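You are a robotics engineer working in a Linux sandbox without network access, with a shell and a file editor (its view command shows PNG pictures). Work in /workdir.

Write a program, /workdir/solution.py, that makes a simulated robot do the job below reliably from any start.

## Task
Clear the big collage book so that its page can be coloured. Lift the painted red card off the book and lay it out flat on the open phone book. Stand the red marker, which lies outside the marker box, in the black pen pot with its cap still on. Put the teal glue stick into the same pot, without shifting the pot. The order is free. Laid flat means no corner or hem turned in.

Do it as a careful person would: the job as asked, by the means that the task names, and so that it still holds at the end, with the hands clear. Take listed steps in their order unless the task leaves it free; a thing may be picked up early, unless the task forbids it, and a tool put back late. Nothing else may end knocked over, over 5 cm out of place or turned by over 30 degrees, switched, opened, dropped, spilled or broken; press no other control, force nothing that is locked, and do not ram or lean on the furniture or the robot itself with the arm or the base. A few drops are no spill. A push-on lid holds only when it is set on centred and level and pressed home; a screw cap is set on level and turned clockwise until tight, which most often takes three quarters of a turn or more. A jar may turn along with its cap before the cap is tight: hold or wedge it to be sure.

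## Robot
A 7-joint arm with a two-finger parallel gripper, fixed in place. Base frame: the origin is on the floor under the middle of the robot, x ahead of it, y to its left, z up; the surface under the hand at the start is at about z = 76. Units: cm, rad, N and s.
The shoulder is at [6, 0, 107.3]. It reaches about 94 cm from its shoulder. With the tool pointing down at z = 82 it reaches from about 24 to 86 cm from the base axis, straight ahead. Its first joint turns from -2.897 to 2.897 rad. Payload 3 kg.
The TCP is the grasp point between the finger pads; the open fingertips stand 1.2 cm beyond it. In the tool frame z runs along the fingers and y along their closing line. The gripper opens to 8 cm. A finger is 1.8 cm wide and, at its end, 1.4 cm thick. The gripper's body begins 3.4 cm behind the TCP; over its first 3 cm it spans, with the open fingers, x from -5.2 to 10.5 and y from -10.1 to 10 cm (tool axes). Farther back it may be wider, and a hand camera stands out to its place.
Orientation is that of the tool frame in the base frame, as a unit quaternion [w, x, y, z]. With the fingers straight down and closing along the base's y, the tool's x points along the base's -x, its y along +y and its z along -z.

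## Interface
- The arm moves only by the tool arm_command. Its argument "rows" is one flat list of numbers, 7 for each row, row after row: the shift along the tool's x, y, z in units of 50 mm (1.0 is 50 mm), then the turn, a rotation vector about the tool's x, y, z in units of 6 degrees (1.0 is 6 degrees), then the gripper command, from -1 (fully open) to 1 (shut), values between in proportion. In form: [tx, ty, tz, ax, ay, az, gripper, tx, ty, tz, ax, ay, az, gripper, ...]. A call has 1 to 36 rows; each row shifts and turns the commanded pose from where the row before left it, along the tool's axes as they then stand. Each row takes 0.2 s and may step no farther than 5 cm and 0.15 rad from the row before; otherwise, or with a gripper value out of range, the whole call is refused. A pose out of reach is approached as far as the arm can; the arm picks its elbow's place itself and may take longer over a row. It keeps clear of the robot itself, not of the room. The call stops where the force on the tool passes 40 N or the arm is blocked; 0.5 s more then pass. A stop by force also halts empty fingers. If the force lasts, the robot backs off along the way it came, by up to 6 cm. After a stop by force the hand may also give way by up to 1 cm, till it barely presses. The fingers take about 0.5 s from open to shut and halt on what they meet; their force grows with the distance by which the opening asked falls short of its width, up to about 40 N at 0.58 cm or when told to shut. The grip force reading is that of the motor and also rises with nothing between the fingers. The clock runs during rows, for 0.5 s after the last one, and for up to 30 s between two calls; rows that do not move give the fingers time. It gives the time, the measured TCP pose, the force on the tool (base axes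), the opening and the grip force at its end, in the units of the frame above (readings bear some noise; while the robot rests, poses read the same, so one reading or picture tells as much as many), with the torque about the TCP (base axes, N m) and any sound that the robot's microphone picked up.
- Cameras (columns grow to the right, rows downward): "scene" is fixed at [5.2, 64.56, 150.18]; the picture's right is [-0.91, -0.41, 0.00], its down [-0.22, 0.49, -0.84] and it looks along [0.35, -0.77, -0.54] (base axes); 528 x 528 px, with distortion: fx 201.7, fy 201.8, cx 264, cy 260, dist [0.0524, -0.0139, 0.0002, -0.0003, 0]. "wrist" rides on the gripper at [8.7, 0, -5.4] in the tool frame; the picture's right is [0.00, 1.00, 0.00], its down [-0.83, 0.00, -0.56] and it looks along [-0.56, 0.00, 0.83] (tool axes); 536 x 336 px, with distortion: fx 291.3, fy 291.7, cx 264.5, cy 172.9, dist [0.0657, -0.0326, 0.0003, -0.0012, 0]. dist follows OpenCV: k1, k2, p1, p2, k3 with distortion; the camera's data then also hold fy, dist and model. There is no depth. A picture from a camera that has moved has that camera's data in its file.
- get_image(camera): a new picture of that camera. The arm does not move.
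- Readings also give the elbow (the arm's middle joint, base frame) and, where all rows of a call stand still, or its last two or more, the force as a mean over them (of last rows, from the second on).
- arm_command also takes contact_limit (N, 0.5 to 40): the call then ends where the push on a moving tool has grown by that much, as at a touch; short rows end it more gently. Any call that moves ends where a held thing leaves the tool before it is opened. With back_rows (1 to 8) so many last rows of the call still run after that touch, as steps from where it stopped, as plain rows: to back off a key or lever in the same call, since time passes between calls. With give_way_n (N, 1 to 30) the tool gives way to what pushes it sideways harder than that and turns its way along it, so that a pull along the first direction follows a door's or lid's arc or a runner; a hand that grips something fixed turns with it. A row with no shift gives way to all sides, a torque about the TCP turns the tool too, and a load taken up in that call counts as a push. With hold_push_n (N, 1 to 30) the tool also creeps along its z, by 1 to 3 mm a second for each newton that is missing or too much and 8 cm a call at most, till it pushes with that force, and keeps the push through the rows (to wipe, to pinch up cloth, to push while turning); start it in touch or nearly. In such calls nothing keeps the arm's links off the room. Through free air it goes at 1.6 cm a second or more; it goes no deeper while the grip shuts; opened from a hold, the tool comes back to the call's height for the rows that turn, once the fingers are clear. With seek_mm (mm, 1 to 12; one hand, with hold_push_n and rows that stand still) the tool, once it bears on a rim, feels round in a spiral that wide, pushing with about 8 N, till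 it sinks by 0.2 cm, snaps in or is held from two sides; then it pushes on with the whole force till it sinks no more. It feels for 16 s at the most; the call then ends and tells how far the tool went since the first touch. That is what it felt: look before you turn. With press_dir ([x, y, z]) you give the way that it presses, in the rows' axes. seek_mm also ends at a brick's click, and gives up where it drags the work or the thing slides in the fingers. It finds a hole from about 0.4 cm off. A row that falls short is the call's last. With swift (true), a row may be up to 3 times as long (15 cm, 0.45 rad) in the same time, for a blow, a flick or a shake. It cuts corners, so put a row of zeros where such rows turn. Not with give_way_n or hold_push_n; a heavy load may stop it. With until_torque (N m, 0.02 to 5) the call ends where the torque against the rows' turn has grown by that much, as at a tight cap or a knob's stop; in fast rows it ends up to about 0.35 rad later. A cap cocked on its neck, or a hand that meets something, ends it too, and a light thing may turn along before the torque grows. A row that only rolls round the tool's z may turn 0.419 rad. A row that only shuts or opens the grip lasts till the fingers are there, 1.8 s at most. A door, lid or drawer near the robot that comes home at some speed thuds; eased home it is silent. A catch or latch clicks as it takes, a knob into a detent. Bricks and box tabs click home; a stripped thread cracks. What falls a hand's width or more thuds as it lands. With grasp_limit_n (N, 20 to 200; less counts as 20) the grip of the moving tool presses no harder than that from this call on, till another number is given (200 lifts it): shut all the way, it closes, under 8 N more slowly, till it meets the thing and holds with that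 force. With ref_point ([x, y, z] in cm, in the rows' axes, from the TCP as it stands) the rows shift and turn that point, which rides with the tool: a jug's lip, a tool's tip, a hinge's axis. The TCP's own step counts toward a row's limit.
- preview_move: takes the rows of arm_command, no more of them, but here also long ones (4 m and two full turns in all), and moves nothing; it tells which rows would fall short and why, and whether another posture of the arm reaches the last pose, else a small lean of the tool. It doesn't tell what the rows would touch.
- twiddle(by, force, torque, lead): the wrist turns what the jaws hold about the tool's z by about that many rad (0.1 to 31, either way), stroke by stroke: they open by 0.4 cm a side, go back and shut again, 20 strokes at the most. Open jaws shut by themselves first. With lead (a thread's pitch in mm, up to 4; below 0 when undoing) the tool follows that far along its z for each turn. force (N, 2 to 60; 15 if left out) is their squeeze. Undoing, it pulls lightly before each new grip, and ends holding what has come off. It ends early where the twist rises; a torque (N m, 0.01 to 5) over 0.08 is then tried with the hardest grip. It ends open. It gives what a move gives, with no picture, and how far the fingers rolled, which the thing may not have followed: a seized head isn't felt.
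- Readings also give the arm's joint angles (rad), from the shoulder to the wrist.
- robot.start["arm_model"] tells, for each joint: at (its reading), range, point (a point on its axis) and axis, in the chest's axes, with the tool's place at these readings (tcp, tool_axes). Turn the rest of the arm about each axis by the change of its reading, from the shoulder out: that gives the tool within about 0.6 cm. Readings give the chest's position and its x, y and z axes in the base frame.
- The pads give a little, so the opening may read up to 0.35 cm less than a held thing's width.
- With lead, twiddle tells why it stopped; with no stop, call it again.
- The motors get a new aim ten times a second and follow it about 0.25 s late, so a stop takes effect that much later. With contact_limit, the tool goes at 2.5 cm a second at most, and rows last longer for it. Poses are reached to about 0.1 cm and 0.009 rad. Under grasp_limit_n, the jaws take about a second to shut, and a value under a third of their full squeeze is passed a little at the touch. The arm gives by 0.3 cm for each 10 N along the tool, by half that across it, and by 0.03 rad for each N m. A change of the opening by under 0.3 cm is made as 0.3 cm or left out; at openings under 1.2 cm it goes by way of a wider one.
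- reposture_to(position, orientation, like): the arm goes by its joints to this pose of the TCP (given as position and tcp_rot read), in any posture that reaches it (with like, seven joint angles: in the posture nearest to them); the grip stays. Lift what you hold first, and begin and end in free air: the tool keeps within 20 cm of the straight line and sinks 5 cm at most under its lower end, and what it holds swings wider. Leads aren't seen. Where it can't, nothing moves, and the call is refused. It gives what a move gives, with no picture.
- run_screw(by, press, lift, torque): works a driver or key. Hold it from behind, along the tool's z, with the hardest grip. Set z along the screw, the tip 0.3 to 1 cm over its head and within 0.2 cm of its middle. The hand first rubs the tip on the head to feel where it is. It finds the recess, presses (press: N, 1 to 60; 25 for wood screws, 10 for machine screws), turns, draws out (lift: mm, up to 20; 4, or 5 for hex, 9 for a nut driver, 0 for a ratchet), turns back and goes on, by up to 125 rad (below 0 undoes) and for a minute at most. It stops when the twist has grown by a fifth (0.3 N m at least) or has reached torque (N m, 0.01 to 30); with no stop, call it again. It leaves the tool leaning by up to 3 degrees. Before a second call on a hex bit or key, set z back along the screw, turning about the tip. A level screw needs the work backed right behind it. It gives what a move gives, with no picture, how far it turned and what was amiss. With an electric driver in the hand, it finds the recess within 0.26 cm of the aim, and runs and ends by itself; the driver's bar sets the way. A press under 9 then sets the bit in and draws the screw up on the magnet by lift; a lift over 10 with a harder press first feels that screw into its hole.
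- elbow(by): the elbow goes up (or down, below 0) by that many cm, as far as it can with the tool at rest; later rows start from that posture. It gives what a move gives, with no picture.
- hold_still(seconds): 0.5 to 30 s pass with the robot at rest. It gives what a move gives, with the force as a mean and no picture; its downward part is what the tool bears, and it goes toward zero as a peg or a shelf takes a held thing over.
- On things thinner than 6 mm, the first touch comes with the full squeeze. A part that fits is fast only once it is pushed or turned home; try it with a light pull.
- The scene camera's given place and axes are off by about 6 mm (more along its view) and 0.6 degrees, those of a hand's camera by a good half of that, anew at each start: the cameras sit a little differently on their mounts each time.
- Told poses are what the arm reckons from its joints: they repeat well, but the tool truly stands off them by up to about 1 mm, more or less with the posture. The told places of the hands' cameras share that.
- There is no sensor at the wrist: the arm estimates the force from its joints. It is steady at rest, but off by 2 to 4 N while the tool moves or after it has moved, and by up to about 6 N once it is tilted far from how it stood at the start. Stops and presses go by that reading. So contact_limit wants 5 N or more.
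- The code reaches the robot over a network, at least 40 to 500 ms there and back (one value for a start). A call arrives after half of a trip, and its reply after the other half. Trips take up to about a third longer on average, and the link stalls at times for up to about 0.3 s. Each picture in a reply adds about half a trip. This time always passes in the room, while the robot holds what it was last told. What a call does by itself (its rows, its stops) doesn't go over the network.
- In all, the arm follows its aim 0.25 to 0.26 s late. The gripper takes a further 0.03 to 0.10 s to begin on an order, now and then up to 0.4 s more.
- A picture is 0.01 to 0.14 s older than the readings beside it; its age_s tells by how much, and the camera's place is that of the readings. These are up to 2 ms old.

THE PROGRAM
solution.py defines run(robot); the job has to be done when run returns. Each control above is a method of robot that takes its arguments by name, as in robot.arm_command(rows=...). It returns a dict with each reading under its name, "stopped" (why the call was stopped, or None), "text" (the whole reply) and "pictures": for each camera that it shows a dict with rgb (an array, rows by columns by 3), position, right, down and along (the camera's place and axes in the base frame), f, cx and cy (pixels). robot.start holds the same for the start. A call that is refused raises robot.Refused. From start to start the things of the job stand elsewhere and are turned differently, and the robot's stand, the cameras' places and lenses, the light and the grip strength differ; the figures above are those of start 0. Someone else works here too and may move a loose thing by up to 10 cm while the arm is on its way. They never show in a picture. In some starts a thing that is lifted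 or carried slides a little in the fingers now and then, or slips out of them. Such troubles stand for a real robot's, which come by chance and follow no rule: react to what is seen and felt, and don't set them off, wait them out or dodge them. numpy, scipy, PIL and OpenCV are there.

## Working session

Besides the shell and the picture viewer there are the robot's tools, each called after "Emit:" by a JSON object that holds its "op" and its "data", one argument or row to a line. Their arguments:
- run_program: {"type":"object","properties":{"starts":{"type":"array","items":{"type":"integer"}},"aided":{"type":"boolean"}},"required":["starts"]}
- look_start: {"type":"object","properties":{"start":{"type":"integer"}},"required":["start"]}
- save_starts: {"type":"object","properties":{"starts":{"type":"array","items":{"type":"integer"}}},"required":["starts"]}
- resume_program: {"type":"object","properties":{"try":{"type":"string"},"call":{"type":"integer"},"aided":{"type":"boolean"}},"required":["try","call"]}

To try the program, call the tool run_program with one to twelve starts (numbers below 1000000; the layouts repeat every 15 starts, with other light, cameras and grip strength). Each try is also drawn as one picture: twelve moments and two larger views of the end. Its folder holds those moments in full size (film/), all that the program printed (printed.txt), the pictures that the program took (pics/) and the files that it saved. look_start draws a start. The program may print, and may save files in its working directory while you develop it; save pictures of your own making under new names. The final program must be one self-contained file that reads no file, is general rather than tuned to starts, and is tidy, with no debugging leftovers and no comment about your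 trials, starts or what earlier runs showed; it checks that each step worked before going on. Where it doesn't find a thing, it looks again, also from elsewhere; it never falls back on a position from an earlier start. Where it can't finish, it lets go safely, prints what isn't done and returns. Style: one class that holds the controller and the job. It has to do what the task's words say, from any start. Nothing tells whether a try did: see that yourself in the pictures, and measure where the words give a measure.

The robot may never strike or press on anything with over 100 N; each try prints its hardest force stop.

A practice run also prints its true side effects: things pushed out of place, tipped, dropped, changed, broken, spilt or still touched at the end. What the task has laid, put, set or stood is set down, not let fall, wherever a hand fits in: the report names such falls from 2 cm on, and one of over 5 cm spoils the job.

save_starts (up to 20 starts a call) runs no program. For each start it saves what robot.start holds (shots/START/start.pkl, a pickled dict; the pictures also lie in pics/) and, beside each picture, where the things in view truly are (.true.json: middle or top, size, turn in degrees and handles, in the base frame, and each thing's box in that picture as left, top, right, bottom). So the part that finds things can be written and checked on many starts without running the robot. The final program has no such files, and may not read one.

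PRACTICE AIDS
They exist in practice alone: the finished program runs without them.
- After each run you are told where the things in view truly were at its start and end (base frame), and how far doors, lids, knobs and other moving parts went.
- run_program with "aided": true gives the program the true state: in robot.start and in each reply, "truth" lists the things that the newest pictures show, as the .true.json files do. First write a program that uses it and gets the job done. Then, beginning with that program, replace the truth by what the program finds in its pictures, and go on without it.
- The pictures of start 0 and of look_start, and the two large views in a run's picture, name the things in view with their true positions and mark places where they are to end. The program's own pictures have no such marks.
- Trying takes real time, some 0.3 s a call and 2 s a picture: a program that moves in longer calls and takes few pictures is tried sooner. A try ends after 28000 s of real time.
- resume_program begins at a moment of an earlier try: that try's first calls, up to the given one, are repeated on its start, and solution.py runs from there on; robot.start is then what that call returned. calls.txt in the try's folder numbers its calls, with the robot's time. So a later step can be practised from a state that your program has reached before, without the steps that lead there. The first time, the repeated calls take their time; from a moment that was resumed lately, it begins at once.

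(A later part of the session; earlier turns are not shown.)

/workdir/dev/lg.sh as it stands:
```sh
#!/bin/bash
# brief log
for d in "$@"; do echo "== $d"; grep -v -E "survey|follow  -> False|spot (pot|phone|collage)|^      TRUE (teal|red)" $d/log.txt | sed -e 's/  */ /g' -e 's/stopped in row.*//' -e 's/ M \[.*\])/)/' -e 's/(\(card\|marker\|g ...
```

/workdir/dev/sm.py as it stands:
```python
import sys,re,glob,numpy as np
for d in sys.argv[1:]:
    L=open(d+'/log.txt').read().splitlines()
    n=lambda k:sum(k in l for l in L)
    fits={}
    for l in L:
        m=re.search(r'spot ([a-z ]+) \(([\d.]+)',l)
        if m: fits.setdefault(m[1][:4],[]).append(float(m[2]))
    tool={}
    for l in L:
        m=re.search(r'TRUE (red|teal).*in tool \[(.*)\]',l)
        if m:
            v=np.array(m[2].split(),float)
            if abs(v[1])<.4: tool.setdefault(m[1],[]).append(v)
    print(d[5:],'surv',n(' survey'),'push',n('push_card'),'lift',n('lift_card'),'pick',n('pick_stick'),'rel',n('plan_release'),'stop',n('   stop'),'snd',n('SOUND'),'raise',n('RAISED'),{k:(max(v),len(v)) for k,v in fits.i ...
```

Emit:
{"op": "run_program", "data": {
  "starts": [62,63,64,65,66,67,68,69,70,71,72,73]
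}}

```text
start 62: the program ran to its end; ended at 286 s after 149 calls; force stops 0; side effects: none; picture: runs/023_start62/film.png
truly, at the start (base frame, cm): painted red card middle [65.0, 33.2, 78.2], its own corners [[57.8, 43.1, 78.1], [58.0, 23.1, 78.1], [72.2, 23.3, 78.1], [72.0, 43.3, 78.1]], 100% lying open; open phone book top [65.1, 9.6, 77.0], turned -90.0 degrees; red marker middle [41.9, 50.0, 76.9], turned -87.0 degrees; pot top [27.3, 40.0, 76.4], turned -16.0 degrees; teal glue stick middle [83.6, 18.8, 77.3], turned 153.0 degrees; pen pot middle [27.3, 40.0, 80.9], turned -16.0 degrees
truly, at the end (base frame, cm): painted red card middle [64.9, 9.1, 77.1], its own corners [[75.1, 16.0, 77.0], [55.1, 16.4, 77.0], [54.7, 2.3, 77.0], [74.7, 1.8, 77.0]], 100% lying open; open phone book top [65.1, 9.6, 77.0], turned -90.0 degrees; red marker middle [26.1, 38.9, 82.5], turned -106.0 degrees; pot top [27.3, 40.0, 76.4], turned -16.0 degrees; teal glue stick middle [27.8, 39.5, 80.9], turned 109.0 degrees; pen pot middle [27.3, 40.0, 80.9], turned -16.0 degrees; cap of the red marker middle [26.6, 36.7, 87.1], turned -106.0 degrees; knob of the teal glue stick middle [27.8, 39.5, 84.6], turned to 180.0 degrees (shut 0.0, open 720.0); cap of the teal glue stick middle [27.8, 39.5, 77.6], turned 109.0 degrees; green marker middle [52.5, 51.0, 78.9], turned -179.0 degrees; cap of the green marker middle [52.6, 45.9, 79.0], turned -179.0 degrees; blue marker middle [54.3, 51.1, 79.0], turned 0.0 degrees; cap of the blue marker middle [54.3, 46.0, 79.0], turned 0.0 degrees
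truly, parts that move: quilt page of the glue book turns from 0 (shut) to 180 (open) degrees: -0 at the start, -0 to -0 on the way, -0 at the end; second page of the glue book turns from 0 (shut) to 180 (open) degrees: -0 at the start, -0 to -0 on the way, -0 at the end; third page of the glue book turns from 0 (shut) to 180 (open) degrees: -0 at the start, -0 to -0 on the way, -0 at the end; tuck flap of the marker box turns from 0 (shut) to 90 (open) degrees: 94 at the start, 94 to 94 on the way, 94 at the end; lid of the marker box turns from 0 (shut) to 180 (open) degrees: 74 at the start, 74 to 74.1 on the way, 74.1 at the end; knob of the teal glue stick turns from 0 (shut) to 720 (open) degrees: 180 at the start, 180 to 180 on the way, 180 at the end; knob of the plum glue stick turns from 0 (shut) to 720 (open) degrees: 180 at the start, 180 to 180 on the way, 180 at the end

start 63: the program ran to its end; ended at 239 s after 144 calls; force stops 0; side effects: none; picture: runs/023_start63/film.png
truly, at the start (base frame, cm): painted red card middle [65.0, 33.2, 78.2], its own corners [[57.9, 43.1, 78.1], [58.0, 23.1, 78.1], [72.2, 23.3, 78.1], [72.0, 43.2, 78.1]], 100% lying open; open phone book top [65.1, 9.6, 77.0], turned -90.0 degrees; red marker middle [42.0, 50.0, 76.9], turned -87.0 degrees; pot top [31.1, 18.4, 76.4], turned 54.0 degrees; teal glue stick middle [83.6, 18.8, 77.3], turned 153.0 degrees; pen pot middle [31.1, 18.4, 80.9], turned 54.0 degrees; quilt page of the glue book middle [65.7, 33.7, 78.1], turned to -0.0 degrees (shut 0.0, open 180.0); second page of the glue book middle [65.7, 33.7, 78.0], turned to -0.0 degrees (shut 0.0, open 180.0); third page of the glue book middle [65.7, 33.7, 77.9], turned to -0.0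 degrees (shut 0.0, open 180.0); tuck flap of the marker box middle [61.0, 41.2, 78.8], turned to 94.0 degrees (shut 0.0, open 90.0); cap of the green marker middle [52.6, 45.9, 79.0], turned -179.0 degrees; cap of the blue marker middle [54.4, 46.0, 79.0], turned 0.0 degrees; big glue book middle [66.3, 33.7, 77.1], turned -90.0 degrees; cap of the orange marker middle [56.2, 46.0, 79.0], turned 1.0 degrees; lid of the marker box middle [61.0, 42.9, 78.4], turned to 74.0 degrees (shut 0.0, open 180.0); cap of the purple marker middle [58.2, 46.0, 79.0], turned -179.0 degrees
truly, at the end (base frame, cm): painted red card middle [64.6, 9.2, 77.1], its own corners [[74.7, 16.1, 77.0], [54.8, 16.5, 77.0], [54.5, 2.3, 77.0], [74.5, 1.9, 77.0]], 100% lying open; open phone book top [65.0, 9.6, 77.0], turned -90.0 degrees; teal glue stick middle [29.9, 19.5, 80.9], turned 123.0 degrees; pen pot middle [31.1, 18.4, 80.9], turned 54.0 degrees; cap of the red marker middle [30.6, 21.7, 87.3], turned 92.0 degrees; knob of the teal glue stick middle [29.9, 19.5, 84.6], turned to 181.2 degrees (shut 0.0, open 720.0); cap of the teal glue stick middle [29.9, 19.5, 77.6], turned 123.0 degrees; cap of the green marker middle [52.6, 45.9, 79.0], turned -179.0 degrees; cap of the blue marker middle [54.3, 46.0, 79.0], turned 0.0 degrees; cap of the orange marker middle [56.1, 46.0, 79.0], turned 1.0 degrees; green marker middle [52.5, 51.0, 78.9], turned -179.0 degrees; cap of the purple marker middle [58.2, 46.0, 79.0], turned -179.0 degrees; blue marker middle [54.3, 51.1, 79.0], turned 0.0 degrees; tuck flap of the marker box middle [61.0, 41.2, 78.8], turned to 94.0 degrees (shut 0.0, open 90.0); cap of the brown marker middle [60.0, 46.1, 79.0], turned 0.0 degrees; orange marker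 middle [56.0, 51.1, 78.9], turned 1.0 degrees
truly, parts that move: quilt page of the glue book turns from 0 (shut) to 180 (open) degrees: -0 at the start, -0 to -0 on the way, -0 at the end; second page of the glue book turns from 0 (shut) to 180 (open) degrees: -0 at the start, -0 to -0 on the way, -0 at the end; third page of the glue book turns from 0 (shut) to 180 (open) degrees: -0 at the start, -0 to -0 on the way, -0 at the end; tuck flap of the marker box turns from 0 (shut) to 90 (open) degrees: 94 at the start, 94 to 94 on the way, 94 at the end; lid of the marker box turns from 0 (shut) to 180 (open) degrees: 74 at the start, 74 to 74.1 on the way, 74.1 at the end; knob of the teal glue stick turns from 0 (shut) to 720 (open) degrees: 180 at the start, 180 to 181.2 on the way, 181.2 at the end; knob of the plum glue stick turns from 0 (shut) to 720 (open) degrees: 180 at the start, 180 to 180 on the way, 180 at the end

start 64: the program ran to its end; ended at 275 s after 139 calls; force stops 0; side effects: none; picture: runs/023_start64/film.png
truly, at the start (base frame, cm): painted red card middle [65.0, 48.2, 78.2], its own corners [[57.8, 58.1, 78.1], [58.0, 38.1, 78.1], [72.2, 38.3, 78.1], [72.0, 58.3, 78.1]], 100% lying open; open phone book top [65.1, 24.6, 77.0], turned -90.0 degrees; red marker middle [41.9, 65.0, 76.9], turned -87.0 degrees; teal glue stick middle [83.6, 33.8, 77.3], turned 153.0 degrees; pen pot middle [28.1, 29.7, 80.9], turned 25.0 degrees; striped paper tape middle [59.5, 12.3, 76.7], turned -90.0 degrees; torn snippet of cream paper middle [66.9, 17.6, 77.0], its own corners [[66.2, 18.4, 77.0], [66.0, 17.3, 77.0], [67.6, 16.9, 77.0], [67.9, 18.0, 77.0]], 100% lying open; top page of the phone book middle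 [65.1, 24.6, 77.0], its own corners [[51.4, 34.1, 77.0], [51.1, 15.4, 77.0], [78.8, 15.1, 77.0], [79.1, 33.7, 77.0]], 100% lying open; old phone book middle [65.5, 25.5, 77.0], turned -90.0 degrees
truly, at the end (base frame, cm): painted red card middle [64.6, 24.3, 77.1], its own corners [[74.7, 31.2, 77.0], [54.7, 31.5, 77.0], [54.5, 17.4, 77.0], [74.5, 17.0, 77.0]], 100% lying open; red marker middle [27.1, 31.8, 82.9], turned -127.0 degrees; pot top [28.1, 29.7, 76.4], turned 25.0 degrees; teal glue stick middle [28.3, 29.3, 80.9], turned 105.0 degrees; pen pot middle [28.1, 29.7, 80.9], turned 25.0 degrees; cap of the red marker middle [27.1, 31.8, 88.0], turned -127.0 degrees; knob of the teal glue stick middle [28.3, 29.3, 84.6], turned to 180.1 degrees (shut 0.0, open 720.0); cap of the teal glue stick middle [28.3, 29.3, 77.6], turned 105.0 degrees; cap of the green marker middle [52.5, 61.0, 79.0], turned -179.0 degrees
truly, parts that move: tuck flap of the marker box turns from 0 (shut) to 90 (open) degrees: 94 at the start, 94 to 94 on the way, 94 at the end; quilt page of the glue book turns from 0 (shut) to 180 (open) degrees: -0 at the start, -0 to -0 on the way, -0 at the end; second page of the glue book turns from 0 (shut) to 180 (open) degrees: -0 at the start, -0 to -0 on the way, -0 at the end; third page of the glue book turns from 0 (shut) to 180 (open) degrees: -0 at the start, -0 to -0 on the way, -0 at the end; lid of the marker box turns from 0 (shut) to 180 (open) degrees: 74 at the start, 74 to 74.1 on the way, 74.1 at the end; knob of the teal glue stick turns from 0 (shut) to 720 (open) degrees: 180 at the start, 180 to 180.1 on the way, 180.1 at the end; knob of the plum glue stick turns from 0 (shut) to 720 (open) degrees: 180 at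 the start, 180 to 180 on the way, 180 at the end

start 65: the program ran to its end; ended at 246 s after 138 calls; force stops 0; side effects: none; picture: runs/023_start65/film.png
truly, at the start (base frame, cm): painted red card middle [65.0, 38.2, 78.2], its own corners [[57.9, 48.1, 78.1], [58.0, 28.1, 78.1], [72.2, 28.3, 78.1], [72.0, 48.2, 78.1]], 100% lying open; open phone book top [65.1, 14.6, 77.0], turned -90.0 degrees; red marker middle [42.0, 55.0, 76.9], turned -87.0 degrees; pot top [36.9, 39.6, 76.4], turned -145.0 degrees; teal glue stick middle [83.6, 23.8, 77.3], turned 153.0 degrees; pen pot middle [36.9, 39.6, 80.9], turned -145.0 degrees; striped paper tape middle [59.5, 2.3, 76.7], turned -90.0 degrees; top page of the phone book middle [65.1, 14.6, 77.0], its own corners [[51.4, 24.0, 77.0], [51.1, 5.4, 77.0], [78.8, 5.1, 77.0], [79.1, 23.7, 77.0]], 100% lying open; torn snippet of cream paper middle [66.9, 7.6, 77.0], its own corners [[66.2, 8.4, 77.0], [66.0, 7.3, 77.0], [67.6, 6.9, 77.0], [67.9, 8.0, 77.0]], 100% lying open; old phone book middle [65.5, 15.5, 77.0], turned -90.0 degrees
truly, at the end (base frame, cm): red marker middle [34.7, 39.1, 82.9], turned 53.0 degrees; pot top [36.8, 39.6, 76.4], turned -145.0 degrees; teal glue stick middle [36.7, 39.7, 80.9], turned 109.0 degrees; pen pot middle [36.8, 39.6, 80.9], turned -145.0 degrees; cap of the red marker middle [34.7, 39.1, 88.0], turned 53.0 degrees; knob of the teal glue stick middle [36.7, 39.7, 84.6], turned to 180.0 degrees (shut 0.0, open 720.0); cap of the teal glue stick middle [36.7, 39.7, 77.6], turned 109.0 degrees; green marker middle [52.5, 56.0, 78.9], turned -179.0 degrees; blue marker middle [54.3, 56.1, 79.0], turned 0.0 degrees; orange marker middle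 [56.0, 56.1, 78.9], turned 1.0 degrees; purple marker middle [58.1, 56.1, 78.9], turned -179.0 degrees; brown marker middle [59.9, 56.2, 79.0], turned 0.0 degrees; marker box middle [60.8, 55.8, 79.1], turned -88.0 degrees; tuck flap of the marker box middle [61.0, 46.2, 78.8], turned to 94.0 degrees (shut 0.0, open 90.0); lid of the marker box middle [61.0, 47.9, 78.4], turned to 74.1 degrees (shut 0.0, open 180.0); pink marker middle [61.7, 56.2, 78.9], turned 1.0 degrees
truly, parts that move: quilt page of the glue book turns from 0 (shut) to 180 (open) degrees: -0 at the start, -0 to -0 on the way, -0 at the end; second page of the glue book turns from 0 (shut) to 180 (open) degrees: -0 at the start, -0 to -0 on the way, -0 at the end; third page of the glue book turns from 0 (shut) to 180 (open) degrees: -0 at the start, -0 to -0 on the way, -0 at the end; tuck flap of the marker box turns from 0 (shut) to 90 (open) degrees: 94 at the start, 94 to 94 on the way, 94 at the end; lid of the marker box turns from 0 (shut) to 180 (open) degrees: 74 at the start, 74 to 74.1 on the way, 74.1 at the end; knob of the teal glue stick turns from 0 (shut) to 720 (open) degrees: 180 at the start, 180 to 180 on the way, 180 at the end; knob of the plum glue stick turns from 0 (shut) to 720 (open) degrees: 180 at the start, 180 to 180 on the way, 180 at the end

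start 66: the program ran to its end; ended at 308 s after 185 calls; force stops 0; side effects: none; picture: runs/023_start66/film.png
truly, at the start (base frame, cm): painted red card middle [65.0, 38.2, 78.2], its own corners [[57.9, 48.1, 78.1], [58.0, 28.1, 78.1], [72.2, 28.3, 78.1], [72.0, 48.2, 78.1]], 100% lying open; open phone book top [65.1, 14.6, 77.0], turned -90.0 degrees; red marker middle [42.0, 55.0, 76.9], turned -87.0 degrees; pot top [35.4, 17.7, 76.4], turned 119.0 degrees; teal glue stick middle [83.6, 23.8, 77.3], turned 153.0 degrees; pen pot middle [35.4, 17.7, 80.9], turned 119.0 degrees; cap of the green marker middle [52.6, 50.9, 79.0], turned -179.0 degrees; cap of the blue marker middle [54.4, 51.0, 79.0], turned 0.0 degrees; cap of the red marker middle [47.1, 55.0, 77.1], turned -87.0 degrees; cap of the orange marker middle [56.2, 51.0, 79.0], turned 1.0 degrees; green marker middle [52.5, 56.0, 78.9], turned -179.0 degrees; cap of the purple marker middle [58.2, 51.0, 79.0], turned -179.0 degrees; blue marker middle [54.3, 56.1, 79.0], turned 0.0 degrees; tuck flap of the marker box middle [61.0, 46.2, 78.8], turned to 94.0 degrees (shut 0.0, open 90.0); cap of the brown marker middle [60.0, 51.1, 79.0], turned 0.0 degrees; orange marker middle [56.1, 56.1, 78.9], turned 1.0 degrees
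truly, at the end (base frame, cm): painted red card middle [65.1, 14.0, 77.1], its own corners [[75.2, 20.9, 77.0], [55.2, 21.2, 77.0], [54.9, 7.0, 77.0], [74.9, 6.7, 77.0]], 100% lying open; open phone book top [65.1, 14.6, 77.0], turned -90.0 degrees; red marker middle [34.9, 19.5, 82.9], turned -128.0 degrees; teal glue stick middle [35.6, 17.4, 80.9], turned 108.0 degrees; pen pot middle [35.4, 17.7, 80.9], turned 119.0 degrees; cap of the red marker middle [34.9, 19.5, 88.0], turned -128.0 degrees; knob of the teal glue stick middle [35.6, 17.4, 84.6], turned to 180.1 degrees (shut 0.0, open 720.0); cap of the green marker middle [52.6, 50.9, 79.0], turned -179.0 degrees; cap of the blue marker middle [54.3, 51.0, 79.0], turned 0.0 degrees; tuck flap of the marker box middle [61.0, 46.2, 78.8], turned to 94.0 degrees (shut 0.0, open 90.0); lid of the marker box middle [61.0, 47.9, 78.4], turned to 74.1 degrees (shut 0.0, open 180.0); quilt page of the glue book middle [65.6, 38.6, 78.1], turned to -0.0 degrees (shut 0.0, open 180.0); second page of the glue book middle [65.6, 38.6, 78.0], turned to -0.0 degrees (shut 0.0, open 180.0); third page of the glue book middle [65.6, 38.6, 77.9], turned to -0.0 degrees (shut 0.0, open 180.0); big glue book middle [66.3, 38.7, 77.1], turned -90.0 degrees; marker box middle [60.8, 55.8, 79.1], turned -88.0 degrees
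truly, parts that move: tuck flap of the marker box turns from 0 (shut) to 90 (open) degrees: 94 at the start, 94 to 94 on the way, 94 at the end; quilt page of the glue book turns from 0 (shut) to 180 (open) degrees: -0 at the start, -0 to -0 on the way, -0 at the end; second page of the glue book turns from 0 (shut) to 180 (open) degrees: -0 at the start, -0 to -0 on the way, -0 at the end; third page of the glue book turns from 0 (shut) to 180 (open) degrees: -0 at the start, -0 to -0 on the way, -0 at the end; lid of the marker box turns from 0 (shut) to 180 (open) degrees: 74 at the start, 74 to 74.1 on the way, 74.1 at the end; front half of the glue book turns from 180 (shut) to 0 (open) degrees: -0 at the start, -0 to -0 on the way, -0 at the end; knob of the teal glue stick turns from 0 (shut) to 720 (open) degrees: 180 at the start, 180 to 180.1 on the way, 180.1 at the end; knob of the plum glue stick turns from 0 (shut) to 720 (open) degrees: 180 at the start, 180 to 180 on the way, 180 at the end

start 67: the program ran to its end; ended at 270 s after 139 calls; force stops 0; side effects: none; picture: runs/023_start67/film.png
truly, at the start (base frame, cm): painted red card middle [65.0, 38.2, 78.2], its own corners [[57.8, 48.1, 78.1], [58.0, 28.1, 78.1], [72.2, 28.3, 78.1], [72.0, 48.3, 78.1]], 100% lying open; open phone book top [65.1, 14.6, 77.0], turned -90.0 degrees; red marker middle [41.9, 55.0, 76.9], turned -87.0 degrees; pot top [38.2, 45.7, 76.4], turned 68.0 degrees; teal glue stick middle [83.6, 23.8, 77.3], turned 153.0 degrees; pen pot middle [38.2, 45.7, 80.9], turned 68.0 degrees; cap of the green marker middle [52.6, 50.9, 79.0], turned -179.0 degrees; cap of the blue marker middle [54.4, 51.0, 79.0], turned 0.0 degrees; cap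 of the orange marker middle [56.2, 51.0, 79.0], turned 1.0 degrees; tuck flap of the marker box middle [61.0, 46.2, 78.8], turned to 94.0 degrees (shut 0.0, open 90.0); cap of the purple marker middle [58.2, 51.0, 79.0], turned -179.0 degrees; cap of the brown marker middle [60.0, 51.1, 79.0], turned 0.0 degrees; lid of the marker box middle [61.0, 47.9, 78.4], turned to 74.0 degrees (shut 0.0, open 180.0); cap of the red marker middle [47.0, 55.0, 77.1], turned -87.0 degrees; quilt page of the glue book middle [65.7, 38.7, 78.1], turned to -0.0 degrees (shut 0.0, open 180.0); second page of the glue book middle [65.7, 38.7, 78.0], turned to -0.0 degrees (shut 0.0, open 180.0)
truly, at the end (base frame, cm): red marker middle [37.3, 44.7, 82.6], turned -133.0 degrees; pot top [38.2, 45.7, 76.4], turned 69.0 degrees; teal glue stick middle [39.0, 44.7, 80.9], turned 110.0 degrees; pen pot middle [38.2, 45.7, 80.9], turned 69.0 degrees; cap of the red marker middle [37.0, 42.5, 87.2], turned -133.0 degrees; knob of the teal glue stick middle [39.0, 44.7, 84.6], turned to 180.3 degrees (shut 0.0, open 720.0); cap of the teal glue stick middle [39.0, 44.7, 77.6], turned 110.0 degrees; green marker middle [52.5, 56.0, 78.9], turned -179.0 degrees; cap of the green marker middle [52.6, 50.9, 79.0], turned -179.0 degrees; blue marker middle [54.3, 56.1, 79.0], turned 0.0 degrees; cap of the blue marker middle [54.3, 51.0, 79.0], turned 0.0 degrees; orange marker middle [56.0, 56.1, 78.9], turned 1.0 degrees; cap of the orange marker middle [56.1, 51.0, 79.0], turned 1.0 degrees; purple marker middle [58.1, 56.1, 78.9], turned -179.0 degrees; cap of the purple marker middle [58.2, 51.0, 79.0], turned -179.0 degrees; brown marker middle [59.9, 56.2, 79.0], turned 0.0 degrees
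truly, parts that move: tuck flap of the marker box turns from 0 (shut) to 90 (open) degrees: 94 at the start, 94 to 94 on the way, 94 at the end; lid of the marker box turns from 0 (shut) to 180 (open) degrees: 74 at the start, 74 to 74.1 on the way, 74.1 at the end; quilt page of the glue book turns from 0 (shut) to 180 (open) degrees: -0 at the start, -0 to -0 on the way, -0 at the end; second page of the glue book turns from 0 (shut) to 180 (open) degrees: -0 at the start, -0 to -0 on the way, -0 at the end; third page of the glue book turns from 0 (shut) to 180 (open) degrees: -0 at the start, -0 to -0 on the way, -0 at the end; knob of the teal glue stick turns from 0 (shut) to 720 (open) degrees: 180 at the start, 180 to 180.3 on the way, 180.3 at the end; knob of the plum glue stick turns from 0 (shut) to 720 (open) degrees: 180 at the start, 180 to 180 on the way, 180 at the end

start 68: the program ran to its end; ended at 240 s after 140 calls; force stops 0; side effects: none; picture: runs/023_start68/film.png
truly, at the start (base frame, cm): painted red card middle [65.0, 38.2, 78.2], its own corners [[57.9, 48.1, 78.1], [58.0, 28.1, 78.1], [72.2, 28.3, 78.1], [72.0, 48.2, 78.1]], 100% lying open; open phone book top [65.1, 14.6, 77.0], turned -90.0 degrees; red marker middle [42.0, 55.0, 76.9], turned -87.0 degrees; pot top [41.1, 17.2, 76.4], turned -61.0 degrees; teal glue stick middle [83.6, 23.8, 77.3], turned 153.0 degrees; pen pot middle [41.1, 17.2, 80.9], turned -61.0 degrees; striped paper tape middle [59.5, 2.3, 76.7], turned -90.0 degrees; torn snippet of cream paper middle [66.9, 7.6, 77.0], its own corners [[66.2, 8.4, 77.0], [66.0, 7.3, 77.0], [67.6, 6.9, 77.0], [67.9, 8.0, 77.0]], 100% lying open; top page of the phone book middle [65.1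, 14.6, 77.0], its own corners [[51.4, 24.0, 77.0], [51.1, 5.4, 77.0], [78.8, 5.1, 77.0], [79.1, 23.7, 77.0]], 100% lying open; old phone book middle [65.5, 15.5, 77.0], turned -90.0 degrees
truly, at the end (base frame, cm): painted red card middle [64.7, 14.3, 77.1], its own corners [[74.8, 21.2, 77.0], [54.8, 21.5, 77.0], [54.7, 7.3, 77.0], [74.6, 7.1, 77.0]], 100% lying open; open phone book top [65.1, 14.6, 77.0], turned -90.0 degrees; red marker middle [41.3, 19.5, 82.9], turned -157.0 degrees; pot top [41.1, 17.2, 76.4], turned -61.0 degrees; teal glue stick middle [41.0, 16.5, 80.9], turned 77.0 degrees; pen pot middle [41.1, 17.2, 80.9], turned -61.0 degrees; cap of the red marker middle [41.3, 19.5, 88.0], turned -157.0 degrees; knob of the teal glue stick middle [41.0, 16.5, 84.6], turned to 180.0 degrees (shut 0.0, open 720.0); cap of the teal glue stick middle [41.0, 16.5, 77.6], turned 77.0 degrees; cap of the green marker middle [52.6, 50.9, 79.0], turned -179.0 degrees; cap of the blue marker middle [54.3, 51.0, 79.0], turned 0.0 degrees; cap of the orange marker middle [56.1, 51.0, 79.0], turned 1.0 degrees; tuck flap of the marker box middle [61.0, 46.2, 78.8], turned to 94.0 degrees (shut 0.0, open 90.0); cap of the purple marker middle [58.2, 51.0, 79.0], turned -179.0 degrees; lid of the marker box middle [61.0, 47.9, 78.4], turned to 74.1 degrees (shut 0.0, open 180.0); quilt page of the glue book middle [65.6, 38.7, 78.1], turned to -0.0 degrees (shut 0.0, open 180.0)
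truly, parts that move: quilt page of the glue book turns from 0 (shut) to 180 (open) degrees: -0 at the start, -0 to -0 on the way, -0 at the end; second page of the glue book turns from 0 (shut) to 180 (open) degrees: -0 at the start, -0 to -0 on the way, -0 at the end; third page of the glue book turns from 0 (shut) to 180 (open) degrees: -0 at the start, -0 to -0 on the way, -0 at the end; tuck flap of the marker box turns from 0 (shut) to 90 (open) degrees: 94 at the start, 94 to 94 on the way, 94 at the end; lid of the marker box turns from 0 (shut) to 180 (open) degrees: 74 at the start, 74 to 74.1 on the way, 74.1 at the end; knob of the teal glue stick turns from 0 (shut) to 720 (open) degrees: 180 at the start, 180 to 180 on the way, 180 at the end; knob of the plum glue stick turns from 0 (shut) to 720 (open) degrees: 180 at the start, 180 to 180 on the way, 180 at the end

start 69: the program ran to its end; ended at 246 s after 140 calls; force stops 0; side effects: none; picture: runs/023_start69/film.png
truly, at the start (base frame, cm): painted red card middle [65.0, 38.2, 78.2], its own corners [[57.9, 48.1, 78.1], [58.0, 28.1, 78.1], [72.2, 28.3, 78.1], [72.0, 48.2, 78.1]], 100% lying open; open phone book top [65.1, 14.6, 77.0], turned -90.0 degrees; red marker middle [42.0, 55.0, 76.9], turned -87.0 degrees; pot top [41.1, 26.5, 76.4], turned -83.0 degrees; teal glue stick middle [83.6, 23.8, 77.3], turned 153.0 degrees; pen pot middle [41.1, 26.5, 80.9], turned -83.0 degrees
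truly, at the end (base frame, cm): painted red card middle [64.3, 14.2, 77.1], its own corners [[74.9, 20.5, 77.0], [54.9, 22.1, 77.0], [53.8, 8.0, 77.0], [73.7, 6.4, 77.0]], 100% lying open; open phone book top [65.1, 14.6, 77.0], turned -90.0 degrees; red marker middle [39.6, 26.6, 82.4], turned -145.0 degrees; pot top [41.1, 26.5, 76.4], turned -83.0 degrees; teal glue stick middle [41.1, 25.7, 80.9], turned 91.0 degrees; pen pot middle [41.1, 26.5, 80.9], turned -83.0 degrees; cap of the red marker middle [38.6, 24.3, 86.9], turned -145.0 degrees; knob of the teal glue stick middle [41.1, 25.7, 84.6], turned to 180.2 degrees (shut 0.0, open 720.0); cap of the green marker middle [52.6, 50.9, 79.0], turned -179.0 degrees; cap of the blue marker middle [54.3, 51.0, 79.0], turned 0.0 degrees; cap of the orange marker middle [56.1, 51.0, 79.0], turned 1.0 degrees; green marker middle [52.5, 56.0, 78.9], turned -179.0 degrees; cap of the purple marker middle [58.2, 51.0, 79.0], turned -179.0 degrees; blue marker middle [54.3, 56.1, 79.0], turned 0.0 degrees; tuck flap of the marker box middle [61.0, 46.2, 78.8], turned to 94.0 degrees (shut 0.0, open 90.0); cap of the brown marker middle [60.0, 51.1, 79.0], turned 0.0 degrees
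truly, parts that move: quilt page of the glue book turns from 0 (shut) to 180 (open) degrees: -0 at the start, -0 to -0 on the way, -0 at the end; second page of the glue book turns from 0 (shut) to 180 (open) degrees: -0 at the start, -0 to -0 on the way, -0 at the end; third page of the glue book turns from 0 (shut) to 180 (open) degrees: -0 at the start, -0 to -0 on the way, -0 at the end; tuck flap of the marker box turns from 0 (shut) to 90 (open) degrees: 94 at the start, 94 to 94 on the way, 94 at the end; lid of the marker box turns from 0 (shut) to 180 (open) degrees: 74 at the start, 74 to 74.1 on the way, 74.1 at the end; knob of the teal glue stick turns from 0 (shut) to 720 (open) degrees: 180 at the start, 180 to 180.2 on the way, 180.2 at the end; knob of the plum glue stick turns from 0 (shut) to 720 (open) degrees: 180 at the start, 180 to 180 on the way, 180 at the end

start 70: the program ran to its end; ended at 389 s after 242 calls; force stops 0; side effects: none; picture: runs/023_start70/film.png
truly, at the start (base frame, cm): painted red card middle [65.0, 38.2, 78.2], its own corners [[57.8, 48.1, 78.1], [58.0, 28.1, 78.1], [72.2, 28.3, 78.1], [72.0, 48.3, 78.1]], 100% lying open; open phone book top [65.1, 14.6, 77.0], turned -90.0 degrees; red marker middle [41.9, 55.0, 76.9], turned -87.0 degrees; teal glue stick middle [83.6, 23.8, 77.3], turned 153.0 degrees; pen pot middle [35.3, 18.2, 80.9], turned 5.0 degrees; striped paper tape middle [59.5, 2.3, 76.7], turned -90.0 degrees; top page of the phone book middle [65.1, 14.6, 77.0], its own corners [[51.4, 24.1, 77.0], [51.1, 5.4, 77.0], [78.8, 5.1, 77.0], [79.1, 23.7, 77.0]], 100% lying open; torn snippet of cream paper middle [66.9, 7.6, 77.0], its own corners [[66.2, 8.4, 77.0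], [66.0, 7.3, 77.0], [67.6, 6.9, 77.0], [67.9, 8.0, 77.0]], 100% lying open; old phone book middle [65.5, 15.5, 77.0], turned -90.0 degrees
truly, at the end (base frame, cm): painted red card middle [64.9, 14.0, 77.1], its own corners [[75.1, 20.9, 77.0], [55.1, 21.3, 77.0], [54.8, 7.1, 77.0], [74.8, 6.8, 77.0]], 100% lying open; open phone book top [65.1, 14.6, 77.0], turned -90.0 degrees; red marker middle [36.7, 17.4, 82.9], turned 173.0 degrees; pot top [35.1, 18.2, 76.4], turned 4.0 degrees; teal glue stick middle [34.5, 19.0, 80.9], turned 109.0 degrees; pen pot middle [35.1, 18.2, 80.9], turned 4.0 degrees; cap of the red marker middle [36.7, 17.4, 88.0], turned 173.0 degrees; knob of the teal glue stick middle [34.5, 19.0, 84.6], turned to 179.3 degrees (shut 0.0, open 720.0); cap of the teal glue stick middle [34.5, 19.0, 77.6], turned 109.0 degrees; cap of the green marker middle [52.6, 50.9, 79.0], turned -179.0 degrees; cap of the blue marker middle [54.3, 51.0, 79.0], turned 0.0 degrees; cap of the orange marker middle [56.1, 51.0, 79.0], turned 1.0 degrees; cap of the purple marker middle [58.2, 51.0, 79.0], turned -179.0 degrees; tuck flap of the marker box middle [61.0, 46.2, 78.8], turned to 94.0 degrees (shut 0.0, open 90.0); green marker middle [52.5, 56.0, 78.9], turned -179.0 degrees; cap of the brown marker middle [60.0, 51.1, 79.0], turned 0.0 degrees
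truly, parts that move: quilt page of the glue book turns from 0 (shut) to 180 (open) degrees: -0 at the start, -0 to -0 on the way, -0 at the end; second page of the glue book turns from 0 (shut) to 180 (open) degrees: -0 at the start, -0 to -0 on the way, -0 at the end; third page of the glue book turns from 0 (shut) to 180 (open) degrees: -0 at the start, -0 to -0 on the way, -0 at the end; tuck flap of the marker box turns from 0 (shut) to 90 (open) degrees: 94 at the start, 94 to 94 on the way, 94 at the end; lid of the marker box turns from 0 (shut) to 180 (open) degrees: 74 at the start, 74 to 74.1 on the way, 74.1 at the end; knob of the teal glue stick turns from 0 (shut) to 720 (open) degrees: 180 at the start, 179.3 to 180 on the way, 179.3 at the end; knob of the plum glue stick turns from 0 (shut) to 720 (open) degrees: 180 at the start, 180 to 180 on the way, 180 at the end

start 71: the program ran to its end; ended at 245 s after 140 calls; force stops 0; side effects: none; picture: runs/023_start71/film.png
truly, at the start (base frame, cm): painted red card middle [65.0, 38.2, 78.2], its own corners [[57.8, 48.1, 78.1], [58.0, 28.1, 78.1], [72.2, 28.3, 78.1], [72.0, 48.3, 78.1]], 100% lying open; open phone book top [65.1, 14.6, 77.0], turned -90.0 degrees; red marker middle [41.9, 55.0, 76.9], turned -87.0 degrees; teal glue stick middle [83.6, 23.8, 77.3], turned 153.0 degrees; pen pot middle [39.7, 47.5, 80.9], turned -80.0 degrees; striped paper tape middle [59.5, 2.3, 76.7], turned -90.0 degrees; torn snippet of cream paper middle [66.9, 7.6, 77.0], its own corners [[66.2, 8.4, 77.0], [66.0, 7.3, 77.0], [67.6, 6.9, 77.0], [67.9, 8.0, 77.0]], 100% lying open; top page of the phone book middle [65.1, 14.6, 77.0], its own corners [[51.4, 24.1, 77.0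], [51.1, 5.4, 77.0], [78.8, 5.1, 77.0], [79.1, 23.7, 77.0]], 100% lying open
truly, at the end (base frame, cm): painted red card middle [64.9, 14.2, 77.1], its own corners [[74.9, 21.3, 77.0], [54.9, 21.3, 77.0], [54.9, 7.1, 77.0], [74.9, 7.1, 77.0]], 100% lying open; red marker middle [38.3, 48.7, 82.5], turned 63.0 degrees; pot top [39.5, 47.5, 76.4], turned -78.0 degrees; teal glue stick middle [39.6, 47.3, 80.9], turned 109.0 degrees; pen pot middle [39.5, 47.5, 80.9], turned -78.0 degrees; cap of the red marker middle [39.4, 50.8, 87.0], turned 63.0 degrees; knob of the teal glue stick middle [39.6, 47.3, 84.6], turned to 180.0 degrees (shut 0.0, open 720.0); green marker middle [52.5, 56.0, 78.9], turned -179.0 degrees; blue marker middle [54.2, 56.1, 79.0], turned 0.0 degrees; cap of the green marker middle [52.5, 50.9, 79.0], turned -179.0 degrees; orange marker middle [56.0, 56.1, 78.9], turned 1.0 degrees; cap of the blue marker middle [54.3, 51.0, 79.0], turned 0.0 degrees; cap of the orange marker middle [56.1, 51.0, 79.0], turned 1.0 degrees; purple marker middle [58.1, 56.1, 78.9], turned -179.0 degrees; brown marker middle [59.9, 56.2, 79.0], turned 0.0 degrees; cap of the purple marker middle [58.2, 51.0, 79.0], turned -179.0 degrees
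truly, parts that move: quilt page of the glue book turns from 0 (shut) to 180 (open) degrees: -0 at the start, -0 to -0 on the way, -0 at the end; second page of the glue book turns from 0 (shut) to 180 (open) degrees: -0 at the start, -0 to -0 on the way, -0 at the end; third page of the glue book turns from 0 (shut) to 180 (open) degrees: -0 at the start, -0 to -0 on the way, -0 at the end; tuck flap of the marker box turns from 0 (shut) to 90 (open) degrees: 94 at the start, 94 to 94 on the way, 94 at the end; lid of the marker box turns from 0 (shut) to 180 (open) degrees: 74 at the start, 74 to 74.1 on the way, 74.1 at the end; knob of the teal glue stick turns from 0 (shut) to 720 (open) degrees: 180 at the start, 180 to 180 on the way, 180 at the end; knob of the plum glue stick turns from 0 (shut) to 720 (open) degrees: 180 at the start, 180 to 180 on the way, 180 at the end

start 72: the program ran to its end; ended at 236 s after 138 calls; force stops 0; side effects: none; picture: runs/023_start72/film.png
truly, at the start (base frame, cm): painted red card middle [70.0, 33.2, 78.2], its own corners [[62.8, 43.1, 78.1], [63.0, 23.1, 78.1], [77.2, 23.3, 78.1], [77.0, 43.3, 78.1]], 100% lying open; open phone book top [70.1, 9.6, 77.0], turned -90.0 degrees; red marker middle [46.9, 50.0, 76.9], turned -87.0 degrees; pot top [45.8, 15.8, 76.4], turned 27.0 degrees; teal glue stick middle [88.6, 18.8, 77.3], turned 153.0 degrees; pen pot middle [45.8, 15.8, 80.9], turned 27.0 degrees; striped paper tape middle [64.5, -2.7, 76.7], turned -90.0 degrees
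truly, at the end (base frame, cm): painted red card middle [70.0, 9.4, 77.1], its own corners [[80.1, 16.4, 77.0], [60.1, 16.6, 77.0], [60.0, 2.4, 77.0], [79.9, 2.3, 77.0]], 100% lying open; open phone book top [70.0, 9.6, 77.0], turned -90.0 degrees; red marker middle [47.7, 15.4, 82.9], turned 98.0 degrees; pot top [45.8, 15.8, 76.4], turned 27.0 degrees; teal glue stick middle [45.7, 15.5, 80.9], turned 78.0 degrees; pen pot middle [45.8, 15.8, 80.9], turned 27.0 degrees; cap of the red marker middle [47.7, 15.4, 88.0], turned 98.0 degrees; knob of the teal glue stick middle [45.7, 15.5, 84.6], turned to 180.4 degrees (shut 0.0, open 720.0); cap of the teal glue stick middle [45.7, 15.5, 77.6], turned 78.0 degrees; cap of the green marker middle [57.6, 45.9, 79.0], turned -179.0 degrees; cap of the blue marker middle [59.3, 46.0, 79.0], turned 0.0 degrees; cap of the orange marker middle [61.1, 46.0, 79.0], turned 1.0 degrees; tuck flap of the marker box middle [66.0, 41.2, 78.8], turned to 94.0 degrees (shut 0.0, open 90.0); cap of the purple marker middle [63.2, 46.0, 79.0], turned -179.0 degrees; cap of the brown marker middle [65.0, 46.1, 79.0], turned 0.0 degrees; lid of the marker box middle [66.0, 42.9, 78.4], turned to 74.1 degrees (shut 0.0, open 180.0)
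truly, parts that move: tuck flap of the marker box turns from 0 (shut) to 90 (open) degrees: 94 at the start, 94 to 94 on the way, 94 at the end; quilt page of the glue book turns from 0 (shut) to 180 (open) degrees: -0 at the start, -0 to -0 on the way, -0 at the end; second page of the glue book turns from 0 (shut) to 180 (open) degrees: -0 at the start, -0 to -0 on the way, -0 at the end; third page of the glue book turns from 0 (shut) to 180 (open) degrees: -0 at the start, -0 to -0 on the way, -0 at the end; lid of the marker box turns from 0 (shut) to 180 (open) degrees: 74 at the start, 74 to 74.1 on the way, 74.1 at the end; knob of the teal glue stick turns from 0 (shut) to 720 (open) degrees: 180 at the start, 180 to 180.5 on the way, 180.4 at the end; knob of the plum glue stick turns from 0 (shut) to 720 (open) degrees: 180 at the start, 180 to 180 on the way, 180 at the end

start 73: the program ran to its end; ended at 281 s after 144 calls; force stops 0; side effects: none; picture: runs/023_start73/film.png
truly, at the start (base frame, cm): painted red card middle [65.0, 38.2, 78.2], its own corners [[57.9, 48.1, 78.1], [58.0, 28.1, 78.1], [72.2, 28.3, 78.1], [72.0, 48.2, 78.1]], 100% lying open; open phone book top [65.1, 14.6, 77.0], turned -90.0 degrees; red marker middle [42.0, 55.0, 76.9], turned -87.0 degrees; pot top [30.3, 19.2, 76.4], turned 54.0 degrees; teal glue stick middle [83.6, 23.8, 77.3], turned 153.0 degrees; pen pot middle [30.3, 19.2, 80.9], turned 54.0 degrees
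truly, at the end (base frame, cm): painted red card middle [65.2, 14.0, 77.1], its own corners [[75.3, 21.0, 77.0], [55.3, 21.2, 77.0], [55.2, 7.0, 77.0], [75.1, 6.8, 77.0]], 100% lying open; open phone book top [65.1, 14.6, 77.0], turned -90.0 degrees; red marker middle [29.3, 21.1, 82.9], turned -127.0 degrees; pot top [30.3, 19.2, 76.4], turned 54.0 degrees; teal glue stick middle [31.0, 18.8, 80.9], turned 139.0 degrees; pen pot middle [30.3, 19.2, 80.9], turned 54.0 degrees; cap of the red marker middle [29.3, 21.1, 88.0], turned -127.0 degrees; knob of the teal glue stick middle [31.0, 18.8, 84.6], turned to 179.9 degrees (shut 0.0, open 720.0); cap of the green marker middle [52.5, 50.9, 79.0], turned -179.0 degrees; cap of the blue marker middle [54.3, 51.0, 79.0], turned 0.0 degrees; cap of the orange marker middle [56.1, 51.0, 79.0], turned 1.0 degrees; green marker middle [52.5, 56.0, 78.9], turned -179.0 degrees; cap of the purple marker middle [58.2, 51.0, 79.0], turned -179.0 degrees; tuck flap of the marker box middle [61.0, 46.2, 78.8], turned to 94.0 degrees (shut 0.0, open 90.0); blue marker middle [54.3, 56.1, 79.0], turned 0.0 degrees
truly, parts that move: quilt page of the glue book turns from 0 (shut) to 180 (open) degrees: -0 at the start, -0 to -0 on the way, -0 at the end; second page of the glue book turns from 0 (shut) to 180 (open) degrees: -0 at the start, -0 to -0 on the way, -0 at the end; third page of the glue book turns from 0 (shut) to 180 (open) degrees: -0 at the start, -0 to -0 on the way, -0 at the end; tuck flap of the marker box turns from 0 (shut) to 90 (open) degrees: 94 at the start, 94 to 94 on the way, 94 at the end; lid of the marker box turns from 0 (shut) to 180 (open) degrees: 74 at the start, 74 to 74.1 on the way, 74.1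 at the end; knob of the teal glue stick turns from 0 (shut) to 720 (open) degrees: 180 at the start, 179.9 to 180.1 on the way, 179.9 at the end; knob of the plum glue stick turns from 0 (shut) to 720 (open) degrees: 180 at the start, 180 to 180 on the way, 180 at the end
```

```bash
cd /workdir; python3 dev/sm.py runs/023_*; cat runs/023_*/printed.txt; dev/lg.sh runs/023_start66 runs/023_start70
```

```text
023_start62 surv 3 push 2 lift 1 pick 2 rel 2 stop 3 snd 0 raise 0 {'coll': (0.87, 1), 'phon': (0.93, 1), 'card': (0.89, 4)} slide []
023_start63 surv 3 push 1 lift 1 pick 2 rel 2 stop 3 snd 0 raise 0 {'coll': (0.9, 1), 'phon': (0.9, 1), 'card': (0.89, 3)} slide []
023_start64 surv 3 push 1 lift 1 pick 2 rel 2 stop 3 snd 0 raise 0 {'coll': (0.89, 1), 'phon': (0.86, 1), 'card': (0.89, 3)} slide []
023_start65 surv 3 push 1 lift 1 pick 2 rel 2 stop 3 snd 0 raise 0 {'coll': (0.88, 1), 'phon': (0.95, 1), 'card': (0.86, 3)} slide []
023_start66 surv 5 push 1 lift 1 pick 3 rel 3 stop 5 snd 1 raise 0 {'coll': (0.9, 1), 'phon': (0.91, 1), 'card': (0.89, 3)} slide []
023_start67 surv 3 push 1 lift 1 pick 2 rel 2 stop 3 snd 0 raise 0 {'coll': (0.88, 1), 'phon': (0.81, 1), 'card': (0.88, 3)} slide []
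023_start68 surv 3 push 1 lift 1 pick 2 rel 2 stop 3 snd 0 raise 0 {'coll': (0.89, 1), 'phon': (0.92, 1), 'card': (0.89, 3)} slide []
023_start69 surv 3 push 1 lift 1 pick 2 rel 2 stop 3 snd 0 raise 0 {'coll': (0.91, 1), 'phon': (0.92, 1), 'card': (0.89, 3)} slide []
023_start70 surv 3 push 1 lift 1 pick 5 rel 5 stop 11 snd 0 raise 0 {'coll': (0.89, 1), 'phon': (0.93, 1), 'card': (0.89, 3)} slide []
023_start71 surv 3 push 1 lift 1 pick 2 rel 2 stop 3 snd 0 raise 0 {'coll': (0.92, 1), 'phon': (0.95, 1), 'card': (0.86, 3)} slide []
023_start72 surv 3 push 1 lift 1 pick 2 rel 2 stop 3 snd 0 raise 0 {'coll': (0.91, 1), 'phon': (0.87, 1), 'card': (0.89, 3)} slide []
023_start73 surv 3 push 1 lift 1 pick 2 rel 2 stop 3 snd 0 raise 0 {'coll': (0.88, 1), 'phon': (0.93, 1), 'card': (0.9, 3)} slide []
== runs/023_start66
20s c11 p4 calibrate () -> None [0.16 0.47]
26s c15 p5 spot marker (0.92 [42.37 54.79 76.9 ] 179.00)
36s c23 p8 spot card (0.88 [65.09 38.17 78.2 ] 91.50)
42s c28 p9 refine card -> (0.85 [65.21 37.45 78.2 ] 92.00) 
 stop 30 arm_command [73.67, 39.48, 79.45] [-2.6, -1.5, 0.9] 
62s c37 p9 push_card (181.00 10.05 5.02) -> None 
64s c39 p10 spot card (0.89 [54.88 34.21 78.2 ] 91.50)
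66s c41 p11 plan_scoop () -> (-0.00 0 False 1.50 14.20) 
75s c46 p12 refine card -> (0.89 [54.9 34.28 78.2 ] 91.50) 
91s c52 p12 lift_card () -> (-0.00 0 False 1.50 14.20) ([49.54 34.05 94.95] 0.13)
107s c57 p12 lay_card (-0.00 0 False 1.50 14.20) -> None 
114s c62 p13 spot card (0.89 [65.23 13.73 77.05] -0.50)
114s c62 p13 card_is_laid () -> True 
120s c66 p15 spot glue stick (0.85 [83.86 23.95 77.15] 64.00)
120s c66 p15 plan_grasp (glue stick) -> ((-2.30 1 42 False) [ 0.28 1.09 -0.08 1.24 1.21 0.65 1.33]) 
128s c71 p16 refine glue stick -> (0.86 [83.65 23.58 77.15] 64.00) 
 stop 74 arm_command [82.65, 21.44, 77.9] [-3.4, -4.5, 1.4] 
140s c79 p17 pick_stick (glue stick) -> ([ 4.54 -0. 4.96] [ 0.74 -0. 0.67]) ([ 82.7 21.65 106.05] 1.86)
 stop 80 reposture_to [36.22, 29.2, 106.0] [-1.2, 0.1, -2.1] the held thing left the tool; the commanded pose is now the measured 
 SOUND 80 None
144s c82 p18 plan_release (glue stick [ 4.54 -0. 4.96] [ 0.74 -0. 0.67] (135)) -> ([35.59 17.58 85.88]) 
164s c95 p21 glue_is_in () -> False 
169s c99 p23 spot glue stick (0.42 [73.84 21.62 77.15] 9.00)
180s c104 p25 spot glue stick (0.44 [100.47 -5.58 77.15] 308.50)
192s c110 p27 spot glue stick (0.86 [37.54 29.57 77.15] 204.50)
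192s c110 p27 plan_grasp (glue stick) -> ((-2.30 1 42 False) [0.63 0.64 0.04 1.97 0.15 1.25 0.15]) 
198s c115 p28 refine glue stick -> (0.87 [37.67 29.71 77.15] 205.50) 
 stop 118 arm_command [39.66, 30.68, 77.5] [-0.6, -2.1, -0.7] 
211s c123 p29 pick_stick (glue stick) -> ([ 4.45 -0. 4.88] [ 0.74 -0. 0.67]) ([ 39.64 30.55 106.06] 1.86)
212s c125 p30 plan_release (glue stick [ 4.45 -0. 4.88] [ 0.74 -0. 0.67] (120)) -> ([35.5 17.81 85.97]) 
243s c144 p35 glue_is_in () -> True 
251s c150 p37 spot marker (0.92 [42.35 54.81 76.9 ] 179.00)
251s c150 p37 plan_grasp (marker) -> ((-3.80 1 11 False) [0.85 0.87 0.07 1.53 0.13 0.87 0.83]) 
258s c155 p38 refine marker -> (0.85 [42.78 54.91 76.9 ] 178.50) 
 stop 158 arm_command [46.69, 54.78, 77.72] [-1.1, -1.9, -1.2] 
270s c163 p39 pick_stick (marker) -> ([10.46 0. 2.95] [ 0.98 -0. 0.19]) ([ 46.53 54.89 106. ] 1.44)
272s c165 p40 plan_release (marker [10.46 0. 2.95] [ 0.98 -0. 0.19] (255)) -> ([34.58 19.1 87.55]) 
307s c184 p45 marker_is_in () -> True 
== runs/023_start70
20s c11 p4 calibrate () -> None [ 0.15 -0.12]
26s c15 p5 spot marker (0.93 [42.18 54.84 76.9 ] 179.00)
35s c23 p8 spot card (0.86 [64.89 38.28 78.2 ] 90.50)
41s c28 p9 refine card -> (0.85 [64.82 38. 78.2 ] 91.50) 
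 stop 30 arm_command [73.62, 39.5, 79.36] [-0.2, -0.4, 1.4] 
61s c37 p9 push_card (180.50 10.10 5.05) -> None 
62s c39 p10 spot card (0.87 [54.61 34.5 78.2 ] 90.00)
65s c41 p11 plan_scoop () -> (-0.00 0 False 0.00 14.20) 
73s c46 p12 refine card -> (0.87 [54.73 34.77 78.2 ] 90.50) 
89s c52 p12 lift_card () -> (-0.00 0 False 0.00 14.20) ([49.35 34.5 95.03] 0.13)
105s c57 p12 lay_card (-0.00 0 False 0.00 14.20) -> None 
112s c62 p13 spot card (0.89 [65.08 13.84 77.05] 358.50)
112s c62 p13 card_is_laid () -> True 
117s c66 p15 spot glue stick (0.84 [83.69 24.04 77.15] 63.00)
117s c66 p15 plan_grasp (glue stick) -> ((-2.30 1 42 False) [ 0.29 1.08 -0.09 1.26 1.23 0.64 1.33]) 
125s c71 p16 refine glue stick -> (0.85 [83.55 23.85 77.15] 62.50) 
 stop 74 arm_command [82.56, 21.89, 77.78] [-3.0, -1.3, 2.8] 
137s c79 p17 pick_stick (glue stick) -> ([ 4.44 -0. 4.87] [ 0.74 -0. 0.67]) ([ 82.46 21.75 105.96] 1.82)
141s c82 p18 plan_release (glue stick [ 4.44 -0. 4.87] [ 0.74 -0. 0.67] (120)) -> ([35.05 18.4 85.96]) 
 stop 87 arm_command [35.09, 18.4, 92.4] [-1.5, -0.8, 1.7] 
157s c92 p21 plan_release (glue stick [ 4.44 -0. 4.87] [ 0.74 -0. 0.67] (120 165)) -> ([34.84 18.3 85.96]) 
 stop 97 arm_command [34.87, 18.39, 92.39] [-0.5, -1.9, 2.1] 
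175s c102 p24 plan_release (glue stick [ 4.44 -0. 4.87] [ 0.74 -0. 0.67] (120 165 240)) -> ([34.85 18.08 85.96]) 
 stop 107 arm_command [34.88, 18.09, 92.55] [2.4, -0.9, 1.3] 
 stop 112 arm_command [82.61, 21.85, 82.02] [-3.4, -2.5, 0.5] 
212s c120 p28 spot glue stick (0.85 [83.3 22.58 77.15] 64.00)
212s c120 p28 plan_grasp (glue stick) -> ((-2.30 1 42 False) [ 0.26 1.06 -0.08 1.29 1.22 0.66 1.3 ]) 
220s c125 p29 refine glue stick -> (0.86 [83.13 22.41 77.15] 64.00) 
 stop 128 arm_command [82.11, 20.21, 78.45] [-3.0, -3.2, 4.4] 
 stop 132 arm_command [82.04, 20.27, 81.67] [-2.9, -1.5, 1.2] 
230s c133 p30 pick_stick (glue stick) -> None ([ 82.07 20.27 105.95] 0.00)
241s c142 p33 glue_is_in () -> False 
246s c146 p35 spot glue stick (0.85 [82.99 22.28 77.15] 64.00)
246s c146 p35 plan_grasp (glue stick) -> ((-2.30 1 42 False) [ 0.26 1.05 -0.08 1.31 1.23 0.66 1.28]) 
254s c151 p36 refine glue stick -> (0.85 [82.96 22.05 77.15] 65.00) 
 stop 153 arm_command [81.99, 19.94, 78.52] [-1.3, -1.7, 3.2] 
258s c153 p36 pick_stick (glue stick) -> None ([81.99 19.94 78.52] 4.20)
269s c162 p39 glue_is_in () -> False 
274s c166 p41 spot glue stick (0.85 [83.03 22.26 77.15] 64.00)
274s c166 p41 plan_grasp (glue stick) -> ((-2.30 1 42 False) [ 0.26 1.05 -0.08 1.3 1.23 0.66 1.28]) 
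281s c171 p42 refine glue stick -> (0.85 [82.98 22.09 77.15] 64.50) 
 stop 174 arm_command [81.99, 20.03, 78.46] [-1.4, -1.9, 3.9] 
292s c179 p43 pick_stick (glue stick) -> ([4.48 0. 4.91] [0.74 0. 0.67]) ([ 81.78 20.26 105.86] 1.79)
296s c182 p44 plan_release (glue stick [4.48 0. 4.91] [0.74 0. 0.67] (120)) -> ([34.79 18.46 86.01]) 
328s c201 p49 glue_is_in () -> True 
334s c207 p51 spot marker (0.93 [42.2 54.86 76.9 ] 179.50)
334s c207 p51 plan_grasp (marker) -> ((-3.80 1 11 False) [0.88 0.87 0.04 1.53 0.16 0.87 0.8 ]) 
341s c212 p52 refine marker -> (0.86 [42.43 54.98 76.9 ] 178.50) 
 stop 215 arm_command [46.08, 54.77, 77.34] [-0.8, -1.2, 2.8] 
353s c220 p53 pick_stick (marker) -> ([10.18 0. 2.9 ] [ 0.98 -0. 0.19]) ([ 46.1 54.76 105.98] 1.44)
356s c222 p54 plan_release (marker [10.18 0. 2.9 ] [ 0.98 -0. 0.19] (195)) -> ([36.08 17.1 87.67]) 
388s c241 p59 marker_is_in () -> True 
```

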